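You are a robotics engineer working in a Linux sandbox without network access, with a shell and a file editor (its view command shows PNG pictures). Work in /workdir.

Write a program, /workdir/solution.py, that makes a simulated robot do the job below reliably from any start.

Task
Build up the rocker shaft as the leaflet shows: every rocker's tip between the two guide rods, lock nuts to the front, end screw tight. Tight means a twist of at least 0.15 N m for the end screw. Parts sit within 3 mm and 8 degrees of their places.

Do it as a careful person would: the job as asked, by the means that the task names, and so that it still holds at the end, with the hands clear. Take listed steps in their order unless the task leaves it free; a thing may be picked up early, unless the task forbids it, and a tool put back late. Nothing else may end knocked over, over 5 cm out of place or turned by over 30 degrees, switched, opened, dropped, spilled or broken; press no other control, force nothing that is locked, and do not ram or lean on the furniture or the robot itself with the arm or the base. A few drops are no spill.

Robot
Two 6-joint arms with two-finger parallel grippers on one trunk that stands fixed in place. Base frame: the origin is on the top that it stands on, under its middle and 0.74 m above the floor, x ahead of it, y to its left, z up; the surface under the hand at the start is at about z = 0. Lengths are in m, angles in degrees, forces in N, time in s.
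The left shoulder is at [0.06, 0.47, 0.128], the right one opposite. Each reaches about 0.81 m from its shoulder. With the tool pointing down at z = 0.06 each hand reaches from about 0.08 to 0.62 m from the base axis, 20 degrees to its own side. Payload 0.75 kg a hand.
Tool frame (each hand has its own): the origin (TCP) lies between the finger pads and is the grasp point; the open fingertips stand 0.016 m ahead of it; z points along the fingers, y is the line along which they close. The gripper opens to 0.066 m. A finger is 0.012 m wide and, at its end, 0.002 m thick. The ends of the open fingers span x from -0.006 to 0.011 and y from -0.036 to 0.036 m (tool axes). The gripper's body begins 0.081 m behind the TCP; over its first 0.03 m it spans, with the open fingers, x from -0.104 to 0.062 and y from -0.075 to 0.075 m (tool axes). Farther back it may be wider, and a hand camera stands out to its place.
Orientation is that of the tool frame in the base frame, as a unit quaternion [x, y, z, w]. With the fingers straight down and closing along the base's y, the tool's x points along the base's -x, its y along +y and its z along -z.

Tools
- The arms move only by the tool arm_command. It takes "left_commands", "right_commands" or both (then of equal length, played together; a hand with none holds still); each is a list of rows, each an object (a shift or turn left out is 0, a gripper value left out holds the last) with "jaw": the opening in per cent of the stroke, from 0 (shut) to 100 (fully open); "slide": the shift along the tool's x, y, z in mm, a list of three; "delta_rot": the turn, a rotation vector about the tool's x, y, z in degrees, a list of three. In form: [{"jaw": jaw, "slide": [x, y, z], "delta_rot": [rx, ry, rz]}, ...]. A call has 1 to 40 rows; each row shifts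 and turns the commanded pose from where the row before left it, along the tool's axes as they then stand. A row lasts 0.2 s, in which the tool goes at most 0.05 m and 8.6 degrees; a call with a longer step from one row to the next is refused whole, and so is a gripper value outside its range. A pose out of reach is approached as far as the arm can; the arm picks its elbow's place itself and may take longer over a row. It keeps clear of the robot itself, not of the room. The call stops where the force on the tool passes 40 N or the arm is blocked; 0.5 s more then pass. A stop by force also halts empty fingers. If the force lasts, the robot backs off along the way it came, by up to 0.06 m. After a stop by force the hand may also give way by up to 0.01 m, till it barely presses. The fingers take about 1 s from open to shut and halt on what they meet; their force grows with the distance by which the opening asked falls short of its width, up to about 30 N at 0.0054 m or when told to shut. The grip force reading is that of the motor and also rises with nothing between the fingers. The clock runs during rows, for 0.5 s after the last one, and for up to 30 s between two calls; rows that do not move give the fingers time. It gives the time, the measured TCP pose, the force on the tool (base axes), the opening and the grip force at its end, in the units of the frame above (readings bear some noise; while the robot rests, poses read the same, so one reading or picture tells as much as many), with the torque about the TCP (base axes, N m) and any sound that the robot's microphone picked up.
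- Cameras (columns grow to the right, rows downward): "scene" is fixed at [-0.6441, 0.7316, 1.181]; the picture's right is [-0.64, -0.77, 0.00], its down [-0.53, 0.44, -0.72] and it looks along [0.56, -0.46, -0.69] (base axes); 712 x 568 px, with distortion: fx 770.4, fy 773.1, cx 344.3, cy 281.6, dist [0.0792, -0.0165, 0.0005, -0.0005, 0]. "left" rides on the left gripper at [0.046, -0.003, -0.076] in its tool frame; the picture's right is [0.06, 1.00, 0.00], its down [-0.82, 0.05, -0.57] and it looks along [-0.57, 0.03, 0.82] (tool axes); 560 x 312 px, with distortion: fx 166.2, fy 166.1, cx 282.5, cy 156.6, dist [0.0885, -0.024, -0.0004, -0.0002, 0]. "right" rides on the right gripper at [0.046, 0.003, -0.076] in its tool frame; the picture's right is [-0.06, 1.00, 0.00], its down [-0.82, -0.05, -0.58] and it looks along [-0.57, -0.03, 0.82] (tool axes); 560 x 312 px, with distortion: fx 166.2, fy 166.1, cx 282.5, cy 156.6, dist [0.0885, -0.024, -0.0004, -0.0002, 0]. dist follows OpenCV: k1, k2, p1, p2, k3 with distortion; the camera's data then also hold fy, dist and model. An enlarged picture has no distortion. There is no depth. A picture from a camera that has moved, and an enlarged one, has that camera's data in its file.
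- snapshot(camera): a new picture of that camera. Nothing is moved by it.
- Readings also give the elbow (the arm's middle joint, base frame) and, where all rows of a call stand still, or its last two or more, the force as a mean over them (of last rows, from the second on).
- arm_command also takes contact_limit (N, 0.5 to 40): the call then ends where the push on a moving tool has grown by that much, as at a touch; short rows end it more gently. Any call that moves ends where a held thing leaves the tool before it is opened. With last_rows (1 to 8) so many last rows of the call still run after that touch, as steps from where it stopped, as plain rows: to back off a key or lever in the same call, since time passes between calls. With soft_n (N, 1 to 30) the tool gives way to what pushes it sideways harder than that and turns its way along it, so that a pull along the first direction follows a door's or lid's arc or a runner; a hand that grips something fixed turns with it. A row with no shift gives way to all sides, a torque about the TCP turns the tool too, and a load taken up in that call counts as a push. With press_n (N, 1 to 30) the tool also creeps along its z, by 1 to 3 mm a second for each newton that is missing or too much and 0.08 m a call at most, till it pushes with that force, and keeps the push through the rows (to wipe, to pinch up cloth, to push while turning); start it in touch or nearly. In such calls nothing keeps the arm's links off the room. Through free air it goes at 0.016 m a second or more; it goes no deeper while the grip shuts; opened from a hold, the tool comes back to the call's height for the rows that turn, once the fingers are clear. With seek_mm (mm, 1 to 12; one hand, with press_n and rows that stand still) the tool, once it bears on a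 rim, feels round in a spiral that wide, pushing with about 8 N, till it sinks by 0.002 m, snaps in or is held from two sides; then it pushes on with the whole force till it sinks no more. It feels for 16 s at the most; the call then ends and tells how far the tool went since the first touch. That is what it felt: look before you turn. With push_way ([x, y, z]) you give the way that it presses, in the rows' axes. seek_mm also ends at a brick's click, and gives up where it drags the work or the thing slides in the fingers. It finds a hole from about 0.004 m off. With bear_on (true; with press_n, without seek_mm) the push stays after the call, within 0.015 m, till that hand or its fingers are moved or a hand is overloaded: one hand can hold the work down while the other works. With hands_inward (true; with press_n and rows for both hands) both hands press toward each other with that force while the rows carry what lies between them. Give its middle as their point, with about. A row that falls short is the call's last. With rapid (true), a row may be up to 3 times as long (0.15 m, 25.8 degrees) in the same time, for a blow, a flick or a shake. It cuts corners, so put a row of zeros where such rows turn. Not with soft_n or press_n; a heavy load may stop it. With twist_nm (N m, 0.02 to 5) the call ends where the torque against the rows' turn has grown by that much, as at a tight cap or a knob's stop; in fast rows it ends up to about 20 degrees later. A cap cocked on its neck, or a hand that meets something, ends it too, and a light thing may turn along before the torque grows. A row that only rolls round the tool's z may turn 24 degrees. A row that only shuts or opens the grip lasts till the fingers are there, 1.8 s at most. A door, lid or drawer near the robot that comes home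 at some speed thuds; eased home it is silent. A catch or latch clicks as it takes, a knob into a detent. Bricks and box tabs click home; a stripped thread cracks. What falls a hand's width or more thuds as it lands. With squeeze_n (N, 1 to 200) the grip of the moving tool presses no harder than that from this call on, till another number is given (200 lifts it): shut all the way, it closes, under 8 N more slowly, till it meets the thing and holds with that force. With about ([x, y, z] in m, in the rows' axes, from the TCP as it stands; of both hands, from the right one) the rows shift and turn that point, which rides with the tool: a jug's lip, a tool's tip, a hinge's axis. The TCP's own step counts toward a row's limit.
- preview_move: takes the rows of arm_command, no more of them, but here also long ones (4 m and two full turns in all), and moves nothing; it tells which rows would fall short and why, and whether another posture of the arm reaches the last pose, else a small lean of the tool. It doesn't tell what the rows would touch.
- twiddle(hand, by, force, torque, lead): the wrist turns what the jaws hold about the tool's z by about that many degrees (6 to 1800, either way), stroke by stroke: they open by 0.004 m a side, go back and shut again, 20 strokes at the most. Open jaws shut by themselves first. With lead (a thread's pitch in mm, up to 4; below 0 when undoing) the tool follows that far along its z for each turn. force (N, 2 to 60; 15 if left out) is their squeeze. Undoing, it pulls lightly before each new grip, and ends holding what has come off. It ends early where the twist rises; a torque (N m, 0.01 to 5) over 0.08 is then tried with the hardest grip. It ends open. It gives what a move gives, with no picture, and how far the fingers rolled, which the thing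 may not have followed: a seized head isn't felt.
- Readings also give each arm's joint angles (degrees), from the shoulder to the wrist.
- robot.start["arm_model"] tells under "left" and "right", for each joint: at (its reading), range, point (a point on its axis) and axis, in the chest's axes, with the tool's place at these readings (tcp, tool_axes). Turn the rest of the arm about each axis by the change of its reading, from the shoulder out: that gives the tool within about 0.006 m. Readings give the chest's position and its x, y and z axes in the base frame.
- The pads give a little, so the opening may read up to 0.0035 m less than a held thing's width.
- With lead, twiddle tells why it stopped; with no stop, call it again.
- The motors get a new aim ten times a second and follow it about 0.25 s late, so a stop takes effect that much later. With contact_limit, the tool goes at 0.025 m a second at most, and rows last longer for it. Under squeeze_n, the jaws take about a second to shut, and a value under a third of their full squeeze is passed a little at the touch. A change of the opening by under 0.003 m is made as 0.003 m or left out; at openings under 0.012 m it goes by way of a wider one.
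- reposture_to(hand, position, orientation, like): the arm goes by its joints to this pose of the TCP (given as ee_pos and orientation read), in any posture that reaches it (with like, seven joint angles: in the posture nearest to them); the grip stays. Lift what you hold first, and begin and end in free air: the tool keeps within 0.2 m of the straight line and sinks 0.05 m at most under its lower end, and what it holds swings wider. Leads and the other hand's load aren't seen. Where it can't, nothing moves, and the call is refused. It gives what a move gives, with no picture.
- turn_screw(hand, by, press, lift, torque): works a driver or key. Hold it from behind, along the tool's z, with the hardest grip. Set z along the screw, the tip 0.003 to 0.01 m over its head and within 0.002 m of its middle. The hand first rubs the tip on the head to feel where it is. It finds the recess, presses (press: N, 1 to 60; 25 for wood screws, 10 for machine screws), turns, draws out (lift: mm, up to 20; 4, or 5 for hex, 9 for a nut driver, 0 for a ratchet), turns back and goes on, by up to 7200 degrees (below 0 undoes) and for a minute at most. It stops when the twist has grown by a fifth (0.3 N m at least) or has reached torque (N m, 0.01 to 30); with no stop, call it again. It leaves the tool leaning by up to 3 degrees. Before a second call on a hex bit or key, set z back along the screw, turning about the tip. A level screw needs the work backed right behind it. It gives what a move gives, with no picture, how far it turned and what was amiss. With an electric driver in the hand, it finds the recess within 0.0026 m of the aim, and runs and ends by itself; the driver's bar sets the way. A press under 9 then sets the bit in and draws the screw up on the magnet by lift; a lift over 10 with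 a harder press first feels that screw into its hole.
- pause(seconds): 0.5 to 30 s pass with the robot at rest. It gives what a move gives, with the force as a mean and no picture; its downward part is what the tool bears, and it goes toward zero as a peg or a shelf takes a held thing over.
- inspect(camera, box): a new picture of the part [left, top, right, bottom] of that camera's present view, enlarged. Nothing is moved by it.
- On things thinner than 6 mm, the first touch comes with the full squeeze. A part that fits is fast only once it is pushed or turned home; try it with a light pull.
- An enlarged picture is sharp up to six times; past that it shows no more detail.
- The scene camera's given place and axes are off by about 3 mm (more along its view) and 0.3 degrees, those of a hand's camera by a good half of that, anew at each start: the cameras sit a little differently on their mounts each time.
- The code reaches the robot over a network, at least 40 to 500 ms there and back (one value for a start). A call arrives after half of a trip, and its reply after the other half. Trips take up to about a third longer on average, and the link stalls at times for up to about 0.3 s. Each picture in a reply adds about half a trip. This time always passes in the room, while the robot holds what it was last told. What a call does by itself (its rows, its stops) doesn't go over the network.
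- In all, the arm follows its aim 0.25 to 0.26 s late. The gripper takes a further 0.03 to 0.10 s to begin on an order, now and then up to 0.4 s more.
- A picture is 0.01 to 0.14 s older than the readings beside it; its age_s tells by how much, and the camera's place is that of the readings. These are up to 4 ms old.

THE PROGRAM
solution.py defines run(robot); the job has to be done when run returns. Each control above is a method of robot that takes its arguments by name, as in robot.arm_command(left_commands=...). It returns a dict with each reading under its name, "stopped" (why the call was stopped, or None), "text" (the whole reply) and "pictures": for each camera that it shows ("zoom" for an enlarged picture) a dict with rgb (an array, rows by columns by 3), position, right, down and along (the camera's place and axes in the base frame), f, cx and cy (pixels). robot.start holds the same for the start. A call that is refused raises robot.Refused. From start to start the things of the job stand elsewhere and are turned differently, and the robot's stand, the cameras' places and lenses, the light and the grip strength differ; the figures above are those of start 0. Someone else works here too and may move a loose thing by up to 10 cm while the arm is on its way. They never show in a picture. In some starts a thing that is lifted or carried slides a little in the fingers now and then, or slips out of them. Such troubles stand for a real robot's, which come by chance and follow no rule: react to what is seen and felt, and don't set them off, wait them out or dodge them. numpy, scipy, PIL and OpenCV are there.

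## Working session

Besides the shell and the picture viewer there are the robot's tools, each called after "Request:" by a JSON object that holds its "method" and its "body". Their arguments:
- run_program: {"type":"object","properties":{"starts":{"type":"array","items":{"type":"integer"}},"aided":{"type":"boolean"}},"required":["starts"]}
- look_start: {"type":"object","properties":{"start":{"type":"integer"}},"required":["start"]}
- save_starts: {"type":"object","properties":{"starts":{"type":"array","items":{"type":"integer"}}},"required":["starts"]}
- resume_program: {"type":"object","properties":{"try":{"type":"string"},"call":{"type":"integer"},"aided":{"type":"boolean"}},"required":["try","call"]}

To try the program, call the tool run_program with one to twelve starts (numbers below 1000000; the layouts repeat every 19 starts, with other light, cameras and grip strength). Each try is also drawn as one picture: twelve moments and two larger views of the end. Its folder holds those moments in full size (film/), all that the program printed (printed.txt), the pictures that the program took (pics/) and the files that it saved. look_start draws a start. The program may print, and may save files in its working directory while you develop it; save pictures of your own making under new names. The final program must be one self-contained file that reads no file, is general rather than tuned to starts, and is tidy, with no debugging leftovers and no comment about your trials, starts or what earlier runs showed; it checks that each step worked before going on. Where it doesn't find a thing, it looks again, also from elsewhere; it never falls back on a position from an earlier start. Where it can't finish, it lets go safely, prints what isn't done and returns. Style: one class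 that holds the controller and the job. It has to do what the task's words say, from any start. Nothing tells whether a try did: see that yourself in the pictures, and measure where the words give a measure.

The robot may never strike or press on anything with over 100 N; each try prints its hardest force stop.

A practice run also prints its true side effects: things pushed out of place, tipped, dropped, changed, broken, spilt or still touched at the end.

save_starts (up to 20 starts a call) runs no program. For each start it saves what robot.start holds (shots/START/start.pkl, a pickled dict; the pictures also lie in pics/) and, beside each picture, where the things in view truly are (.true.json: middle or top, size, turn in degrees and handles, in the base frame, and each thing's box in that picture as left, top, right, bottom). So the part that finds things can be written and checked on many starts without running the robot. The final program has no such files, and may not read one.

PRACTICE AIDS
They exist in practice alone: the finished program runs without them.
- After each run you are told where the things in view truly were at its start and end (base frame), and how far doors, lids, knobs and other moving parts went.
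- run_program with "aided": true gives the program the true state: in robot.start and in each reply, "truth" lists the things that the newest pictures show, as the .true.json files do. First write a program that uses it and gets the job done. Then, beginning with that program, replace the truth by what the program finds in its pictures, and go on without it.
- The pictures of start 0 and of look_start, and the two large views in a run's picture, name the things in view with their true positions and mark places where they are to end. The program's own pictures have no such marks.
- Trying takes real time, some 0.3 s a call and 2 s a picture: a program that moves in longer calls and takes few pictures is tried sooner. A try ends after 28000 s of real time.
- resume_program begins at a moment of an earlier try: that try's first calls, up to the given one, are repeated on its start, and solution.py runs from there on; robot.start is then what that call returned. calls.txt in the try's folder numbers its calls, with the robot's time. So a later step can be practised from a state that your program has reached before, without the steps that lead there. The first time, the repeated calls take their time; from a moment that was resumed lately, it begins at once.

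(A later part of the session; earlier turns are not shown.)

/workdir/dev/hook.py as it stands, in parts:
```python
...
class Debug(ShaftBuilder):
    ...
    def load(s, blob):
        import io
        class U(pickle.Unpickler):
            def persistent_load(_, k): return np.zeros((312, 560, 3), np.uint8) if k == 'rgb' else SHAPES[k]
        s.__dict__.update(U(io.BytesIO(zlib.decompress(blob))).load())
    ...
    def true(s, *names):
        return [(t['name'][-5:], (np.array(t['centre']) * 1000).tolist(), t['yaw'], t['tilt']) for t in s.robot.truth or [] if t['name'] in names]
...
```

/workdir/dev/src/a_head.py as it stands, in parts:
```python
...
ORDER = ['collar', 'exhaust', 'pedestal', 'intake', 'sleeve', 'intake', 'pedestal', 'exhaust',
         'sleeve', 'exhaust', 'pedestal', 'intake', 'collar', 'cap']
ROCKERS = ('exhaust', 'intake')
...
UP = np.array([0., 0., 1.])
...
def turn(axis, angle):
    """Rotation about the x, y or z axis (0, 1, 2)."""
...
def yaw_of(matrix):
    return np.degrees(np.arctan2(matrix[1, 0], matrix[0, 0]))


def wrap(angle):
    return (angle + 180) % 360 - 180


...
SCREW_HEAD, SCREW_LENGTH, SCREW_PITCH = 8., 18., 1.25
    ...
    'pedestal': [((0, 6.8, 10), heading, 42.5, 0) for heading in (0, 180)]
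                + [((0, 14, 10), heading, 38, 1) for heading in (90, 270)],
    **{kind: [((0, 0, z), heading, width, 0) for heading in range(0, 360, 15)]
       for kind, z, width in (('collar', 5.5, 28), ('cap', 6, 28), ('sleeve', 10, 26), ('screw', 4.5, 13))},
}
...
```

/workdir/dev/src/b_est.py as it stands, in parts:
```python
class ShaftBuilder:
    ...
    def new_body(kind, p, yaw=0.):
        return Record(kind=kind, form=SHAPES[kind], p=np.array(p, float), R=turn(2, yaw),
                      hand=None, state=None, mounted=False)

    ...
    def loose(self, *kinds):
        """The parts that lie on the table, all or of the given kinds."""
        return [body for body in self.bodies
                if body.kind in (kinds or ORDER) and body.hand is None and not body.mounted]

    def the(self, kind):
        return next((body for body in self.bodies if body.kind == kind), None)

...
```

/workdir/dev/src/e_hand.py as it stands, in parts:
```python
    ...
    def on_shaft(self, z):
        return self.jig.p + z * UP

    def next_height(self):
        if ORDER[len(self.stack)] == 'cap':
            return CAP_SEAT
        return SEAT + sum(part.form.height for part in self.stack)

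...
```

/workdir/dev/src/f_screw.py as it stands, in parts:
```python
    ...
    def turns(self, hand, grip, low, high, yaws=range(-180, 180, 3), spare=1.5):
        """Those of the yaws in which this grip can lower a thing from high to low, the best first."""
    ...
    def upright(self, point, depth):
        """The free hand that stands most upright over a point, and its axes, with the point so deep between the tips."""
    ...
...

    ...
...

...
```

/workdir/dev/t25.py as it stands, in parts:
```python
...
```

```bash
        screw.R = turn(2, -np.degrees(np.angle(-np.fft.fft(shades)[6])) / 6)

    def twirl(self, screw, hand, R, angles):
        """Turns the screw's head between the fingertips by each angle, and then looks at it."""
        aim = self.aim_along(screw.p + SCREW_HEAD * UP, R, 4)
        self.slide(hand, aim, 5)
        self.settle(hand, aim, 1)
        for angle in angles:
            self.set_jaws(hand, 0, squeeze_n=10)
            whole = self.opening(hand) > 8 and self.roll(hand, angle)
            self.set_jaws(hand, 21)
            if not whole:
                break
            screw.p = screw.p - angle / 360 * SCREW_PITCH * UP
            self.roll(hand, -angle)
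        self.set_jaws(hand, 28)
        self.shift(hand, 16 * UP, 5)
        self.glide(hand, [self.reach_aim(hand, self.aim_along(screw.p + (SCREW_HEAD + 16) * UP, R, 4), -0.8)])
        self.gauge_screw(screw, hand)

    def run_screw_down(self):
        """Turns the screw in with the fingers till its head is nearly on the cap."""
        screw = self.the('screw')
        hand, R = self.over_screw(screw)
        for _ in range(8):
            before = screw.p[2]
            strokes = min(int((before - CAP_TOP - 1.2) / SCREW_PITCH * 360 / STROKE_ANGLE), 4)
            if strokes < 1:
                return
            self.twirl(screw, hand, R, [STROKE_ANGLE] * strokes)
            if before - 0.2 * strokes < screw.p[2] < CAP_TOP + 3:
                return
        raise self.Failed('the screw does not run down')

    def key_turns(self, hand, grip, **options):
        top = self.the('screw').p + SCREW_HEAD * UP
        return self.turns(hand, grip, top - 5 * UP, top + 16 * UP, **options)

    def line_up_socket(self, hand, grip):
        """Backs the screw off till its socket stands so that this grip can bring the key into it."""
        screw = self.the('screw')
        for _ in range(8):
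            yaws = np.array(self.key_turns(hand, grip))
            middle = np.degrees(np.angle(np.exp(1j * np.radians(yaws)).sum()))
            if abs(wrap(6 * (yaw_of(screw.R) - middle))) / 6 < 1.5 * len(yaws) - 8:
                return
            twirling, R = self.over_screw(screw)
            self.twirl(screw, twirling, R, [(yaw_of(screw.R) - middle) % 60 - 60])

    def set_key(self):
        """Takes the key from the block and stands it in the screw's socket."""
        screw = self.the('screw')
        if not any(map(self.held, SIDE)):
            self.search()
            key = self.needed('key')
            plans = list(islice(self.plans(key, key.p, key.R, (-35, -40, -45)), 8))
            plan = self.first(sorted(plans, key=lambda plan: plan.cost - min(len(self.key_turns(plan.hand, plan.grip)), 16)))
            self.line_up_socket(plan.hand, plan.grip)
            self.pick(plan)
        key = self.the('key')
        hand, grip = key.hand, self.grip_on(key)
        if not self.key_turns(hand, grip, yaws=yaw_of(screw.R) + np.arange(0, 360, 60), spare=0.5):
            self.line_up_socket(hand, grip)
        yaw = self.first(self.key_turns(hand, grip, yaws=yaw_of(screw.R) + np.arange(0, 360, 60), spare=0.5))
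        self.insert(key, screw, turn(2, yaw), 6)
        self.let_go(key, 36)
        key.mounted = True
        self.shift(hand, 25 * UP - 20 * self.tool(hand)[1][:, 2], 6)

    def find_standing_key(self, key, hand):
        """Measures the key where it stands in the screw."""
        view, yaw, scores = self.close_up(hand, key), yaw_of(key.R), {}
        key.p = self.on_shaft(key.p[2])
        for more in range(-36, 37, 6):
            key.R = turn(2, yaw + more)
            edges = self.edges(view, key)
            scores[more] = self.match(view, edges, 6 / edges.pixel)[0]
        key.R = turn(2, yaw + max(scores, key=scores.get))
        self.doubt(key, [0.4, 0.4, 1.5, 2.5, 2.5, 6])
        if not self.sees(view, key, self.stack[-2:]):
            raise self.Failed('the key is not in the screw')

    def across(self, key, hand, R, height):
        """The aim with the fingers on both sides of the key's handle and the most room to turn it."""
        y = np.cross(R[:, 2], key.R[:, 0])
        aims = [self.aim_along(key.p + key.R @ HANDLE + height * UP, np.c_[np.cross(side, R[:, 2]), side, R[:, 2]], 7)
                for side in (y / np.linalg.norm(y), -y / np.linalg.norm(y))]
        postures = [self.reach_aim(hand, aim, -0.8) for aim in aims]
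        return self.first(aim for _, aim in sorted(((-SIDE[hand] * q[5], aim) for q, aim in zip(postures, aims)
                                                    if q is not None), key=lambda option: option[0]))

    def twist(self, hand):
        """The torque against a clockwise turn of the last joint, with that joint's friction."""
        return -np.dot(self.reply[hand + '_torque'], self.read_pose(hand)[1][:, 2])

    def tighten(self):
        """Turns the key by its handle, which lies loosely between the fingers, till the twist has risen."""
        key = self.the('key')
        hand, R = self.upright(key.p + key.R @ HANDLE, 7)
        self.take_turn(hand)
        for _ in range(6):
            self.travel(hand, self.reach_aim(hand, self.across(key, hand, R, 30), -0.8), 44)
            self.find_standing_key(key, hand)
            self.travel(hand, self.reach_aim(hand, self.across(key, hand, R, 25), -0.8))
            aim = self.across(key, hand, R, 0)
            self.slide(hand, aim, 5)
            self.settle(hand, aim, 1)
            self.set_jaws(hand, 22, squeeze_n=200)
            start = self.joints(hand)[5]
            while SIDE[hand] * self.joints(hand)[5] > -155 and self.roll(hand, 12) and self.twist(hand) < TIGHT:
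                pass
            tight = self.twist(hand) >= TIGHT
            key.R = turn(2, -max(abs(self.joints(hand)[5] - start) - 20, 0)) @ key.R
            self.set_jaws(hand, 44)
            self.shift(hand, 30 * UP)
            self.find_standing_key(key, hand)
            if tight:
                return
        raise self.Failed('the screw did not come tight')

    def home_turns(self, hand, grip):
        """The yaws in which this grip can put the key back into the block as it stood."""
        bottom = self.the('block').p + KEY_IN_BLOCK
        yaws = yaw_of(self.key_home) + np.array([0, 180, 10, -10, 190, 170, 20, -20, 200, 160])
        return [yaw for yaw in yaws if self.turns(hand, grip, bottom, bottom + 46 * UP, [yaw], 3)
                and self.clearance(hand, self.posture(hand, grip, bottom, turn(2, yaw)), 36, [self.the('key')]) > 0]

    def put_key_back(self):
        key = self.the('key')
        self.search()
        block = self.needed('block')
        if not key.hand:
            self.pick(self.first(plan for plan in self.plans(key, key.p, key.R, range(0, -56, -5))
                                 if len(self.home_turns(plan.hand, plan.grip)) > 2))
        hand = key.hand
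        self.insert(key, block, turn(2, self.first(self.home_turns(hand, self.grip_on(key)))), 30)
        self.let_go(key, 36)
        key.p, key.R = block.p + KEY_IN_BLOCK, turn(2, yaw_of(key.R))
        self.doubt(key, [1, 1, 1, 2, 2, 5])
        self.shift(hand, -HOVER * self.tool(hand)[1][:, 2], 6)
        if not self.sees(self.close_up(hand, key), key, [block]):
            raise self.Failed('the key is not in the block')
E
cat > src/g_job.py <<'E'

    # The job.

    def get_bearings(self):
        """Finds the furnishings and the jig, with each hand in turn, and then the parts."""
        self.find_leaflet()
        for hand in SIDE:
            self.take_turn(hand)
            self.find_jig(hand)
        self.search()

    def recover(self):
        """After a mishap: notes what has left the fingers and lifts what they still hold clear."""
        for hand in SIDE:
            thing = self.held(hand)
            if thing is None:
                continue
            self.set_jaws(hand, 0, squeeze_n=200)
            if self.opening(hand) < 3:
                self.lose(thing)
                continue
            self.doubt(thing, IN_HAND)
            p = self.pose(thing)[0]
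            if np.linalg.norm((p - self.jig.p)[:2]) < 15 and p[2] < SHAFT_TOP + HOVER:
                self.shift(hand, (SHAFT_TOP + HOVER - p[2]) * UP, 5)

    def persist(self, step, *arguments):
        """Does a step of the job, setting out anew after a mishap."""
        for tries_left in range(ATTEMPTS)[::-1]:
            try:
                return step(*arguments)
            except (self.Failed, self.robot.Refused) as mishap:
                if not tries_left:
                    raise
                print('Trying again:', mishap)
                self.recover()

    def clear_hands(self):
        """Sets down what a hand still holds and takes both hands away from the work."""
        for hand in SIDE:
            thing = self.held(hand)
            if thing:
                self.put_key_back() if thing.kind == 'key' else self.put_down(thing)
            self.park(hand)

    def build(self):
        steps = [('finding the jig and the parts', self.get_bearings)]
        for number, kind in enumerate(ORDER, 1):
            steps += [(f'part {number} ({kind})', self.mount, kind), (f'the check of part {number}', self.check_seat)]
        steps += [('the end screw', self.set_screw), ('running the screw down', self.run_screw_down),
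                  ('setting the key', self.set_key), ('tightening', self.tighten),
                  ('putting the key back', self.put_key_back)]
        try:
            while steps:
                self.persist(*steps[0][1:])
                steps.pop(0)
            print('The rocker shaft is built up and its end screw is tight.')
        except (self.Failed, self.robot.Refused) as mishap:
            print(f'Stopped: {mishap}. Not done: {", ".join(name for name, *_ in steps)}.')
        try:
            self.persist(self.clear_hands)
        except (self.Failed, self.robot.Refused) as mishap:
            print(f'The hands are not clear: {mishap}.')


def run(robot):
    ShaftBuilder(robot).build()
E
python3 - <<'E'
p='/workdir/dev/src/a_head.py'; s=open(p).read()
s=s.replace('''FINGERTIP = np.array([2.6, 0., 16.3])                       # middle of the tips, tool axes
''','''FINGERTIP = np.array([2.6, 0., 16.3])                       # middle of the tips, tool axes
TIP_CORNER = np.array([7.8, 0., 16.5])                      # and their corner on the camera's side
THREADED = 224.                                             # as low as a hand can hold a part on the shaft
SHORT_FALL = 60.                                            # a part may slide so far down the shaft by itself
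LIFT_TOP, LIFT_BACK = 197., 35.                             # where the other hand takes over, and its way in
TIGHT = 0.6                                                 # N m at the wrist, 0.15 of which is its friction
ATTEMPTS = 5
''')
s=s.replace('''CAP_SEAT, CAP_TOP = 253.6, 264.6
''','''CAP_SEAT, CAP_TOP, SCREW_DROPPED = 253.6, 264.6, 272.1
''')
s=s.replace('''# Ways to grip a part: the point between the fingertips, the hand's heading, the width, a cost.
''','''# Ways to grip a part: the point between the fingertips, the hand's heading, the width, a cost
# and, for the key, a lean to the side.
''')
s=s.replace('''    'key': [(HANDLE - 4 * UP, heading, 16, 0) for heading in (0, 180)],
''','''    'key': [(HANDLE + 4 * leaning(heading, 0, side)[:, 2] + 16 * bool(side) * turn(2, heading)[:, 0],
             heading, 16, 8 * bool(side), side) for heading in (0, 180) for side in (0, 45, -45)],
''')
open(p,'w').write(s)
p='/workdir/dev/src/b_est.py'; s=open(p).read()
s=s.replace('''        self.key_home = None
''','''        self.key_home = None
        self.lifts = {}
        self.witness = None
''')
open(p,'w').write(s)
p='/workdir/dev/src/c_find.py'; s=open(p).read()
s=s.replace('''        self.detect(view)
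        if not self.the('block'):
            self.detect_block(view)
''','''        if not self.the('block'):
            self.detect_block(view)
        self.detect(view)
''')
open(p,'w').write(s)
p='/workdir/dev/hook.py'; s=open(p).read()
s=s.replace('''    def pick(s, part, plan):
''','''    def pick(s, plan):
        part = plan.part
''').replace("return super().pick(part, plan)","return super().pick(plan)")
s=s.replace('''    def put_down(s, part):''','''    def persist(s, step, *a):
        s.mark(step.__name__ + ' ' + ' '.join(map(str, a))); return super().persist(step, *a)
    def recover(s):
        s.log('MISHAP', sys.exc_info()[1], [f.name for f in traceback.extract_tb(sys.exc_info()[2])][1:]); return super().recover()
    def lose(s, body):
        s.log('LOSE', body.kind, s.pose(body)[0]); return super().lose(body)
    def keep(s, body, *a):
        s.log('NEW', body.kind, body.p[:2], round(yaw_of(body.R))); return super().keep(body, *a)
    def reach_under(s, lift):
        s.log('LIFT', lift); return super().reach_under(lift)
    def match(s, *a, **k):
        r = super().match(*a, **k); s.score = r[0]; return r
    def roll(s, hand, angle):
        ok = super().roll(hand, angle)
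        if abs(angle) == 12: s.log(' roll J6 %.1f twist %.2f w %.1f' % (s.joints(hand)[5], s.twist(hand), s.opening(hand)))
        return ok
    def gauge_screw(s, screw, hand):
        super().gauge_screw(screw, hand); s.log('GAUGE z %.2f yaw %.1f' % (screw.p[2], yaw_of(screw.R) % 60), s.true('end screw'))
    def put_down(s, part):''')
open(p,'w').write(s)
E
cat > t25.py <<'E'
# planner test on all layouts, from the true places
from off import *
J=json.load(open('jigs.json'))
def truth_all(i):
    out={}
    for cam in ('scene','left','right'):
        for t in json.load(open(f'/workdir/shots/{i}/pics/000_{cam}.true.json')): out[(t['name'],tuple(t['centre']))]=t
    return list(out.values())
def setup(i):
    b=builder(i);T=truth_all(i);b.find_leaflet()
    j=J[str(i)] if isinstance(J,dict) else J[i];j=np.array(j,float);xy=j[:2]*(1000 if abs(j[0])<1 else 1)
    b.jig=b.new_body('jig',(*xy,0),j[2]);b.jig.mounted=True;b.bodies.append(b.jig)
    for k,c,y in true_parts(T): b.bodies.append(b.new_body(k,c,y))
    d={t['name']:t for t in T}
    if 'hex key' in d: yaw=d['hex key']['yaw'];p=np.r_[np.array(d['hex key']['centre'][:2])*1000,0]
    else: yaw=d['end screw']['yaw'];p=np.r_[np.array(d['end screw']['centre'][:2])*1000,0]+turn(2,yaw)@[0,70,0]
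    k=b.new_body('block',p,yaw);b.bodies+=[k,b.new_body('screw',p+k.R@SCREW_IN_BLOCK,yaw),b.new_body('key',p+KEY_IN_BLOCK,yaw)];b.key_home=k.R
    return b
if __name__=='__main__':
  for i in map(int,sys.argv[1:]):
    b=setup(i);print('==',i,b.jig.p[:2],b.missing(),end=' ');t0=time.time()
    for kind in ORDER:
        b.lifts={h:b.plan_lift(h,kind) for h in SIDE}
        try:
            p=b.choose(kind);x=p.part;d=b.direct_plan(x,x.p,x.R);L=b.lifts[OTHER[p.hand]]
            print(f"{kind[:3]}:{p.hand[0]}{p.cost:.0f}{'' if d else '*'}"+(f"({L.bottom-b.next_height():.0f})" if L and b.next_height()<164 and L.bottom-b.next_height()>19 else ''),end=' ')
        except b.Failed as e:
            print(kind,'FAIL',[h for h in SIDE if b.lifts[h]],[x.p[:2] for x in b.loose(kind)],end=' ');x=b.loose(kind)[0]
        x.mounted=True;x.p=b.on_shaft(b.next_height());x.R=b.jig.R@turn(2,-90);b.stack.append(x)
    print(round(time.time()-t0),flush=True)
E
cat jigs.json | head -c 300; echo; (python3 t25.py 0 1 2 3 4 5 6 7 8 9 > t25a.out 2>&1 & python3 t25.py 10 11 12 14 15 16 17 18 13 > t25b.out 2>&1; wait); cat t25a.out t25b.out
```

```text
{"0": [148, 4, 0], "1": [204, 58, 0], "2": [252, 6, 0], "3": [200, 54, 0], "4": [200, 6, 0], "5": [202, 8, 0], "6": [206, 60, 0], "7": [246, 4, 0], "8": [202, 56, 0], "9": [254, 0, 0], "10": [208, 64, 0], "11": [152, 60, 0], "12": [198, 56, 0], "13": [152, -2, 180], "14": [202, 56, 0], "15": [202, 5
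Traceback (most recent call last):
  File "/workdir/dev/t25.py", line 21, in <module>
    b=setup(i);print('==',i,b.jig.p[:2],b.missing(),end=' ');t0=time.time()
  File "/workdir/dev/t25.py", line 10, in setup
    b=builder(i);T=truth_all(i);b.find_leaflet()
                   ~~~~~~~~~^^^
  File "/workdir/dev/t25.py", line 7, in truth_all
    for t in json.load(open(f'/workdir/shots/{i}/pics/000_{cam}.true.json')): out[(t['name'],tuple(t['centre']))]=t
                                                                                   ~^^^^^^^^
TypeError: string indices must be integers, not 'str'
Traceback (most recent call last):
  File "/workdir/dev/t25.py", line 21, in <module>
    b=setup(i);print('==',i,b.jig.p[:2],b.missing(),end=' ');t0=time.time()
  File "/workdir/dev/t25.py", line 10, in setup
    b=builder(i);T=truth_all(i);b.find_leaflet()
                   ~~~~~~~~~^^^
  File "/workdir/dev/t25.py", line 7, in truth_all
    for t in json.load(open(f'/workdir/shots/{i}/pics/000_{cam}.true.json')): out[(t['name'],tuple(t['centre']))]=t
                                                                                   ~^^^^^^^^
TypeError: string indices must be integers, not 'str'
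```

```bash
cd /workdir/dev; head -c 400 ../shots/3/pics/000_scene.true.json; echo; python3 - <<'E'
import json
p='t25.py';s=open(p).read()
d=json.load(open('../shots/3/pics/000_scene.true.json'));k=[k for k,v in d.items() if isinstance(v,list) and v and isinstance(v[0],dict)][0];print(k,len(d[k]))
s=s.replace(".true.json')): out",".true.json'))['%s']: out"%k)
open(p,'w').write(s)
E
(python3 t25.py 0 1 2 3 4 5 6 7 8 9 > t25a.out 2>&1 & python3 t25.py 10 11 12 14 15 16 17 18 13 > t25b.out 2>&1; wait); cat t25a.out t25b.out
```

```text
{"time_s": 0.0, "things": [{"name": "thrust collar", "centre": [0.213, -0.132, 0.005], "size": [0.028, 0.028, 0.01], "yaw": -77.0, "tilt": 0, "foot_top_z": [0.0, 0.01], "box": [472, 281, 487, 295]}, {"name": "exhaust rocker", "centre": [0.091, 0.326, 0.008], "size": [0.078, 0.034, 0.016], "yaw": -54.0, "tilt": 0, "foot_top_z": [0.0, 0.016], "box": [327, 458, 350, 510]}, {"name": "shaft pedestal", 
things 16
== 0 [148.   4.] [] col:r0 exh:l4 pedestal FAIL ['left'] [array([  -8. , -152.9]), array([  54.07, -194.06]), array([249.29, -83.85])] int:l4 sle:r0 int:l4 pedestal FAIL ['left'] [array([  54.07, -194.06]), array([249.29, -83.85])] exh:l5 sle:r0 exh:l27* ped:r1* int:l5 col:r1 cap:r0 139
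== 1 [204.  58.] ['exhaust'] col:r0 exh:l3 ped:r1 int:l3 sle:r0 int:r5 ped:r2 exh:l5 sle:r0 exhaust FAIL ['left', 'right'] [] Traceback (most recent call last):
  File "/workdir/dev/t25.py", line 25, in <module>
    p=b.choose(kind);x=p.part;d=b.direct_plan(x,x.p,x.R);L=b.lifts[OTHER[p.hand]]
  File "sol", line 1337, in choose
off.ShaftBuilder.Failed: no exhaust was found that a hand can take

During handling of the above exception, another exception occurred:

Traceback (most recent call last):
  File "/workdir/dev/t25.py", line 28, in <module>
    print(kind,'FAIL',[h for h in SIDE if b.lifts[h]],[x.p[:2] for x in b.loose(kind)],end=' ');x=b.loose(kind)[0]
                                                                                                  ~~~~~~~~~~~~~^^^
IndexError: list index out of range
== 10 [208.  64.] [] col:r0 exh:l1 ped:r1 int:l2 sle:r0 int:l3 ped:r2 exh:l3 sle:r0 exh:l15 ped:r2* int:r4 col:r2 cap:r0 6
== 11 [152.  60.] [] col:r0 exh:l9 pedestal FAIL ['left'] [array([  92.44, -152.25]), array([259.01, -69.58]), array([329.03, -23.36])] int:l3 sle:r0 int:l4 pedestal FAIL ['left'] [array([259.01, -69.58]), array([329.03, -23.36])] exh:l3* sle:r10* exh:l25* ped:l6 int:l8 col:r1 cap:r0 162
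== 12 [198.  56.] [] col:r3 exh:l1 ped:r2 int:l3 sle:r0 int:l4 ped:r2* exh:l3 sle:r0 exh:l3* ped:r2* int:l9 col:r4 cap:r0 8
== 14 [202.  56.] [] col:r0 exh:l3 ped:r1 int:l1 sle:r0 int:r3 ped:r1 exh:l3 sle:r0 exh:l7* ped:r2* int:l6 col:r1 cap:r0 5
== 15 [202.  56.] [] col:r2 exh:l2 ped:r1 int:l2 sle:r0 int:l3 ped:r2 exh:l3 sle:r0 exh:l9 ped:r2* int:l22* col:l0 cap:r0 6
== 16 [252.   6.] [] col:r0 exh:l2 ped:r1 int:l1 sle:r0 int:r3 ped:r2 exh:l2 sle:r0 exh:l3 ped:r2* int:l5 col:r15* cap:r0 8
== 17 [200.  54.] [] col:r0 exh:l1 ped:r1 int:l2 sle:r0 int:r6 ped:r1 exh:l2 sle:r0 exh:l0* ped:r2* int:l10 col:r1 cap:r0 6
== 18 [152.   8.] [] col:r0 exh:l5 ped:r1* int:l4 sle:r0 int:l6 ped:r2* exh:l10 sle:r1 exh:l15* pedestal FAIL [] [array([-18.93, -84.94])] int:l7 col:r1 cap:r0 8
== 13 [152.  -2.] ['collar'] col:l0 exh:r3 pedestal FAIL ['right'] [array([324.97, 163.64]), array([205.74, 194.25]), array([-80.75,  79.91])] int:r3 sle:l0 int:r4 pedestal FAIL ['right'] [array([205.74, 194.25]), array([-80.75,  79.91])] exh:r8 sle:l0 exh:r7* pedestal FAIL [] [array([-80.75,  79.91])] int:r8 collar FAIL [] [] Traceback (most recent call last):
  File "/workdir/dev/t25.py", line 25, in <module>
    p=b.choose(kind);x=p.part;d=b.direct_plan(x,x.p,x.R);L=b.lifts[OTHER[p.hand]]
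  File "sol", line 1337, in choose
off.ShaftBuilder.Failed: no collar was found that a hand can take

During handling of the above exception, another exception occurred:

Traceback (most recent call last):
  File "/workdir/dev/t25.py", line 28, in <module>
    print(kind,'FAIL',[h for h in SIDE if b.lifts[h]],[x.p[:2] for x in b.loose(kind)],end=' ');x=b.loose(kind)[0]
                                                                                                  ~~~~~~~~~~~~~^^^
IndexError: list index out of range
```

```bash
cd /workdir/dev; python3 - <<'E'
p='/workdir/dev/src/a_head.py'; s=open(p).read()
s=s.replace('''                + [((0, 14, 10), heading, 38, 1) for heading in (90, 270)],
''','''                + [((0, 14, 10), heading, 38, 1) for heading in (90, 270)]
                + [((5.4 * sign, 8, 10), ahead - 34 * sign, 48, 3) for ahead in (0, 180) for sign in (1, -1)],
''')
open(p,'w').write(s)
p='t25.py';s=open(p).read()
s=s.replace("        b.lifts=","        if not b.loose(kind): b.bodies.append(b.new_body(kind,(300,200*(1 if kind in ROCKERS else -1)*b.jig.R[0,0],0),yaw_of(b.jig.R)-90))\n        b.lifts=")
s=s.replace("""{p.cost:.0f}{'' if d else '*'}\"""","""{p.cost:.0f}{'' if d else '*'}{'D' if p.grip.width==48 else ''}\"""")
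open(p,'w').write(s)
E
(python3 t25.py 0 1 2 3 4 5 6 7 8 9 > t25a.out 2>&1 & python3 t25.py 10 11 12 14 15 16 17 18 13 > t25b.out 2>&1; wait); cat t25a.out t25b.out
```

```text
== 0 [148.   4.] [] col:r0 exh:l4 ped:r4D int:l4 sle:r0 int:l4 ped:r8D exh:l5 sle:r0 exh:l27* ped:r9* int:l5 col:r1 cap:r0 5
== 1 [204.  58.] ['exhaust'] col:r0 exh:l3 ped:r1 int:l3 sle:r0 int:r5 ped:r2 exh:l5 sle:r0 exh:l2 ped:r11D int:l9 col:r10* cap:r0 7
== 2 [252.   6.] [] col:r0 exh:l3 ped:r1 int:l2 sle:r0 int:l4 ped:r3 exh:l3 sle:r0 exh:l15 ped:r3 int:r4 col:r1 cap:r0 7
== 3 [200.  54.] ['sleeve'] col:r0 exh:l5 ped:r1 int:l2 sle:r0 int:l4 ped:r1 exh:l8 sle:r0 exh:l0* ped:r6D int:l17 col:r0 cap:r0 6
== 4 [200.   6.] [] col:r1 exh:l2 ped:r1 int:l2 sle:r0 int:l3 ped:r1 exh:l1* sle:r0 exh:l21* ped:r6D int:l4 col:r1 cap:r0 7
== 5 [202.   8.] [] col:r0 exh:l1 ped:r1 int:l2 sle:r0 int:l4 ped:r2 exh:l1 sle:r0 exh:l11 ped:r2* int:l16 col:r4 cap:r0 5
== 6 [206.  60.] [] col:r0 exh:l2 ped:r1 int:l2 sle:r0 int:l2 ped:r6D exh:l4 sle:r1 exh:l8 ped:r1* int:l13 col:r1 cap:r0 6
== 7 [246.   4.] [] col:r0 exh:l2 ped:r1 int:l2 sle:r0 int:l2 ped:r4D exh:l3 sle:r0 exh:l11 ped:r6D int:l2 col:r1 cap:r0 6
== 8 [202.  56.] [] col:r1 exh:l1 ped:r1 int:l2 sle:r0 int:l2 ped:r4 exh:l6 sle:r0 exh:l6* ped:r2* int:l2 col:l2 cap:r0 6
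== 9 [254.   0.] [] col:r1 exh:l2 ped:r1 int:l1 sle:r0 int:l2 ped:r1 exh:l2 sle:r0 exh:l4 ped:r4D int:l3 col:r2 cap:r0 4
== 10 [208.  64.] [] col:r0 exh:l1 ped:r1 int:l2 sle:r0 int:l3 ped:r2 exh:l3 sle:r0 exh:l15 ped:r2* int:r4 col:r2 cap:r0 6
== 11 [152.  60.] [] col:r0 exh:l9 ped:r4D int:l3 sle:r0 int:l4 ped:r5D exh:l3* sle:r10* exh:l25* ped:r1* int:l8 col:r1 cap:r0 7
== 12 [198.  56.] [] col:r3 exh:l1 ped:r2 int:l3 sle:r0 int:l4 ped:r5D exh:l3 sle:r0 exh:l3* ped:r2* int:l9 col:r4 cap:r0 8
== 14 [202.  56.] [] col:r0 exh:l3 ped:r1 int:l1 sle:r0 int:r3 ped:r1 exh:l3 sle:r0 exh:l7* ped:r2* int:l6 col:r1 cap:r0 5
== 15 [202.  56.] [] col:r2 exh:l2 ped:r1 int:l2 sle:r0 int:l3 ped:r2 exh:l3 sle:r0 exh:l9 ped:r6D int:l22* col:l0 cap:r0 6
== 16 [252.   6.] [] col:r0 exh:l2 ped:r1 int:l1 sle:r0 int:r3 ped:r2 exh:l2 sle:r0 exh:l3 ped:r5D int:l5 col:r15* cap:r0 7
== 17 [200.  54.] [] col:r0 exh:l1 ped:r1 int:l2 sle:r0 int:r6 ped:r1 exh:l2 sle:r0 exh:l0* ped:r2* int:l10 col:r1 cap:r0 6
== 18 [152.   8.] [] col:r0 exh:l5 ped:r5D int:l4 sle:r0 int:l6 ped:r5D exh:l10 sle:r1 exh:l15* pedestal FAIL [] [array([-18.93, -84.94])] int:l7 col:r1 cap:r0 7
== 13 [152.  -2.] ['collar'] col:l0 exh:r3 ped:l3D int:r3 sle:l0 int:r4 ped:l4D exh:r8 sle:l0 exh:r7* pedestal FAIL [] [array([-80.75,  79.91])] int:r8 col:l0 cap:l0 5
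```

```bash
cd /workdir/dev; cat > t26.py <<'E'
from t25 import *
for i in map(int,sys.argv[1:]):
    b=setup(i);t0=time.time()
    for kind in ORDER:
        if not b.loose(kind): b.bodies.append(b.new_body(kind,(300,200,0)))
        x=b.loose(kind)[0];x.mounted=True;x.p=b.on_shaft(b.next_height());x.R=b.jig.R@turn(2,-90);b.stack.append(x)
    screw,key=b.the('screw'),b.the('key')
    low, high = b.on_shaft(SCREW_DROPPED), b.on_shaft(CAP_TOP + SCREW_LENGTH + 16)
    p=next((plan for plan in b.plans(screw, screw.p, screw.R, (22, 28, 16)) if len(b.turns(plan.hand, plan.grip, low, high)) > 10),None)
    print('==',i,b.jig.p[:2],key.p[:2],round(yaw_of(key.R)),'screw',p and (p.hand,round(p.cost,1)),end=' ')
    screw.mounted=True;screw.p=b.on_shaft(265.5)
    for pt,d in ((screw.p+8*UP,4),(screw.p+78*UP,7)):
        h,R=b.upright(pt,d);print(h[0],round(np.degrees(np.arccos(-R[2,2]))),end=' ')
    plans = list(islice(b.plans(key, key.p, key.R, (-35, -40, -45)), 8))
    plans=sorted(plans, key=lambda plan: plan.cost - min(len(b.key_turns(plan.hand, plan.grip)), 16))
    print('key',[(p.hand[0],round(p.cost),round(np.degrees(np.arcsin(p.grip.R[2,0]))),3*len(b.key_turns(p.hand,p.grip)),abs(p.grip.R[2,1])>.1) for p in plans[:1]],end=' ')
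    key.mounted=True;key.p=b.on_shaft(267.5);out='';out0=''
    for yaw in range(0,360,15):
        key.R=turn(2,yaw)
        ps=[(plan,b.home_turns(plan.hand, plan.grip)) for plan in islice(b.plans(key, key.p, key.R, range(0, -56, -5)),400) if plan.hand==plans[0].hand]
        good=[p for p,t in ps if len(t)>2];same=[p for p,t in ps if sum(abs(wrap(y-yaw_of(b.key_home)))<30 for y in t)>2]
        out+=('-' if not ps else 'x' if not good else 's' if abs(good[0].grip.R[2,1])>.1 else 'o');out0+='.' if not same else 'Y'
    print(out,out0,round(time.time()-t0),flush=True)
E
(python3 t26.py 0 1 2 3 4 5 6 7 8 9 > t25a.out 2>&1 & python3 t26.py 10 11 12 14 15 16 17 18 13 > t25b.out 2>&1; wait); cat t25a.out t25b.out
```

```text
== 0 [148.   4.] [ 329. -328.] -78 screw ('right', np.float64(0.1)) l 14 l 24 key [('r', 5, -40, 51, np.False_)] ssssssooooosssssssooooos YYYY..YYYYYYYYYYYYYYYYYY 7
== 1 [204.  58.] [ 337. -307.] -112 screw ('right', np.float64(0.0)) l 2 l 12 key [('r', 6, -45, 42, np.False_)] ssssssooosssssssssooosss YYYYYYYYY.YYYYYYYYYYYYYY 8
== 2 [252.   6.] [ 265. -379.] -124 screw ('right', np.float64(0.0)) l 12 l 26 key [('r', 4, -35, 63, np.False_)] ssssooooosssssssooooosss YYYYYYYYYYYYYYYYYYYYYYYY 11
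== 3 [200.  54.] [ 314. -271.] -79 screw ('right', np.float64(0.1)) l 2 l 14 key [('r', 6, -45, 45, np.False_)] ssssssoooxssssssssoooxss YY....YYY.YYYYYYYYYYY.YY 8
== 4 [200.   6.] [ 284. -360.] -90 screw ('right', np.float64(0.1)) l 8 l 24 key [('r', 4, -35, 51, np.False_)] sssssooooosssssssoooooss YYYYYYYYYYYYYYYYYYYYYYYY 10
== 5 [202.   8.] [ 145. -345.] -109 screw ('right', np.float64(0.2)) l 8 l 22 key [('r', 12, -24, 72, np.True_)] sssssooosssssssssooossss .......YYYYYYYYYYYY..... 8
== 6 [206.  60.] [ 173. -277.] -60 screw None l 2 l 12 key [('r', 7, -45, 42, np.False_)] ssssssooosssssssssooosss ........YYYYYYYYYYYYY... 7
== 7 [246.   4.] [ 327. -332.] -95 screw ('right', np.float64(0.1)) l 12 l 26 key [('r', 4, -35, 63, np.False_)] ssssoooooossssssooooooss YYY.YYYYYYYYYYYYYYYYYYYY 10
== 8 [202.  56.] [ 149.44 -306.58] -115 screw ('right', np.float64(0.2)) l 2 l 12 key [('r', 12, -24, 57, np.True_)] ssssssosssssssssssosssss .......YYYYYYYYYYYY..... 7
== 9 [254.   0.] [ 331. -330.] -61 screw ('right', np.float64(0.0)) l 14 l 28 key [('r', 4, -35, 66, np.False_)] ssssoooooossssssooooooss ....YYYYYYYYYYYYYYYYYY.. 9
== 10 [208.  64.] [ 147. -323.] -115 screw None l 2 l 12 key [('r', 12, -24, 54, np.True_)] sssssxxssssssssssxxsssss .......YYYYYYYYYY....... 7
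== 11 [152.  60.] [ 288.71 -269.64] -79 screw None l 8 l 12 key [('r', 6, -45, 33, np.False_)] sssssssooosssssssssoooss YYY....YYYYYYYYYYYYYYY.Y 8
== 12 [198.  56.] [ 214. -316.] -64 screw ('right', np.float64(0.1)) l 2 l 12 key [('r', 7, -45, 42, np.False_)] ssssssooosssssssssooosss ......YYYYYYYYYYYYYYY... 8
== 14 [202.  56.] [ 154.44 -275.65] -67 screw ('right', np.float64(0.3)) l 2 l 12 key [('r', 7, -45, 45, np.False_)] ssssssooosssssssssooosss ........YYYYYYYYYYYYY... 7
== 15 [202.  56.] [ 229. -303.] -85 screw ('right', np.float64(0.0)) l 2 l 12 key [('r', 6, -45, 45, np.False_)] ssssssooosssssssssooosss Y.....YYYYYYYYYYYYYYY.YY 7
== 16 [252.   6.] [ 355. -361.] -68 screw ('right', np.float64(0.0)) l 12 l 26 key [('r', 4, -35, 63, np.False_)] ssssooooosssssssooooosss ....YYYYYYYYYYYYYYYYYY.. 9
== 17 [200.  54.] [ 261. -300.] -76 screw ('right', np.float64(0.1)) l 2 l 14 key [('r', 6, -45, 45, np.False_)] ssssssooosssssssssooosss YY....YYYYYYYYYYYYYYY.YY 8
== 18 [152.   8.] [ 221. -354.] -115 screw ('right', np.float64(0.0)) l 12 l 22 key [('r', 6, -40, 51, np.False_)] ssssssooooosssssssooooos ...YYYYYYYYYYYYYYYYYYY.. 8
== 13 [152.  -2.] [172. 329.] 83 screw ('left', np.float64(0.0)) r 14 r 24 key [('l', 5, -40, 54, np.False_)] sssooosssssssssooossssss ...YYYYYYYYYYYYYYY...... 8
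```

```bash
cd /workdir; wc -l dev/src/*.py
```

```text
  368 dev/src/a_head.py
  342 dev/src/b_est.py
  270 dev/src/c_find.py
  210 dev/src/d_move.py
  342 dev/src/e_hand.py
  265 dev/src/f_screw.py
   67 dev/src/g_job.py
 1864 total
```

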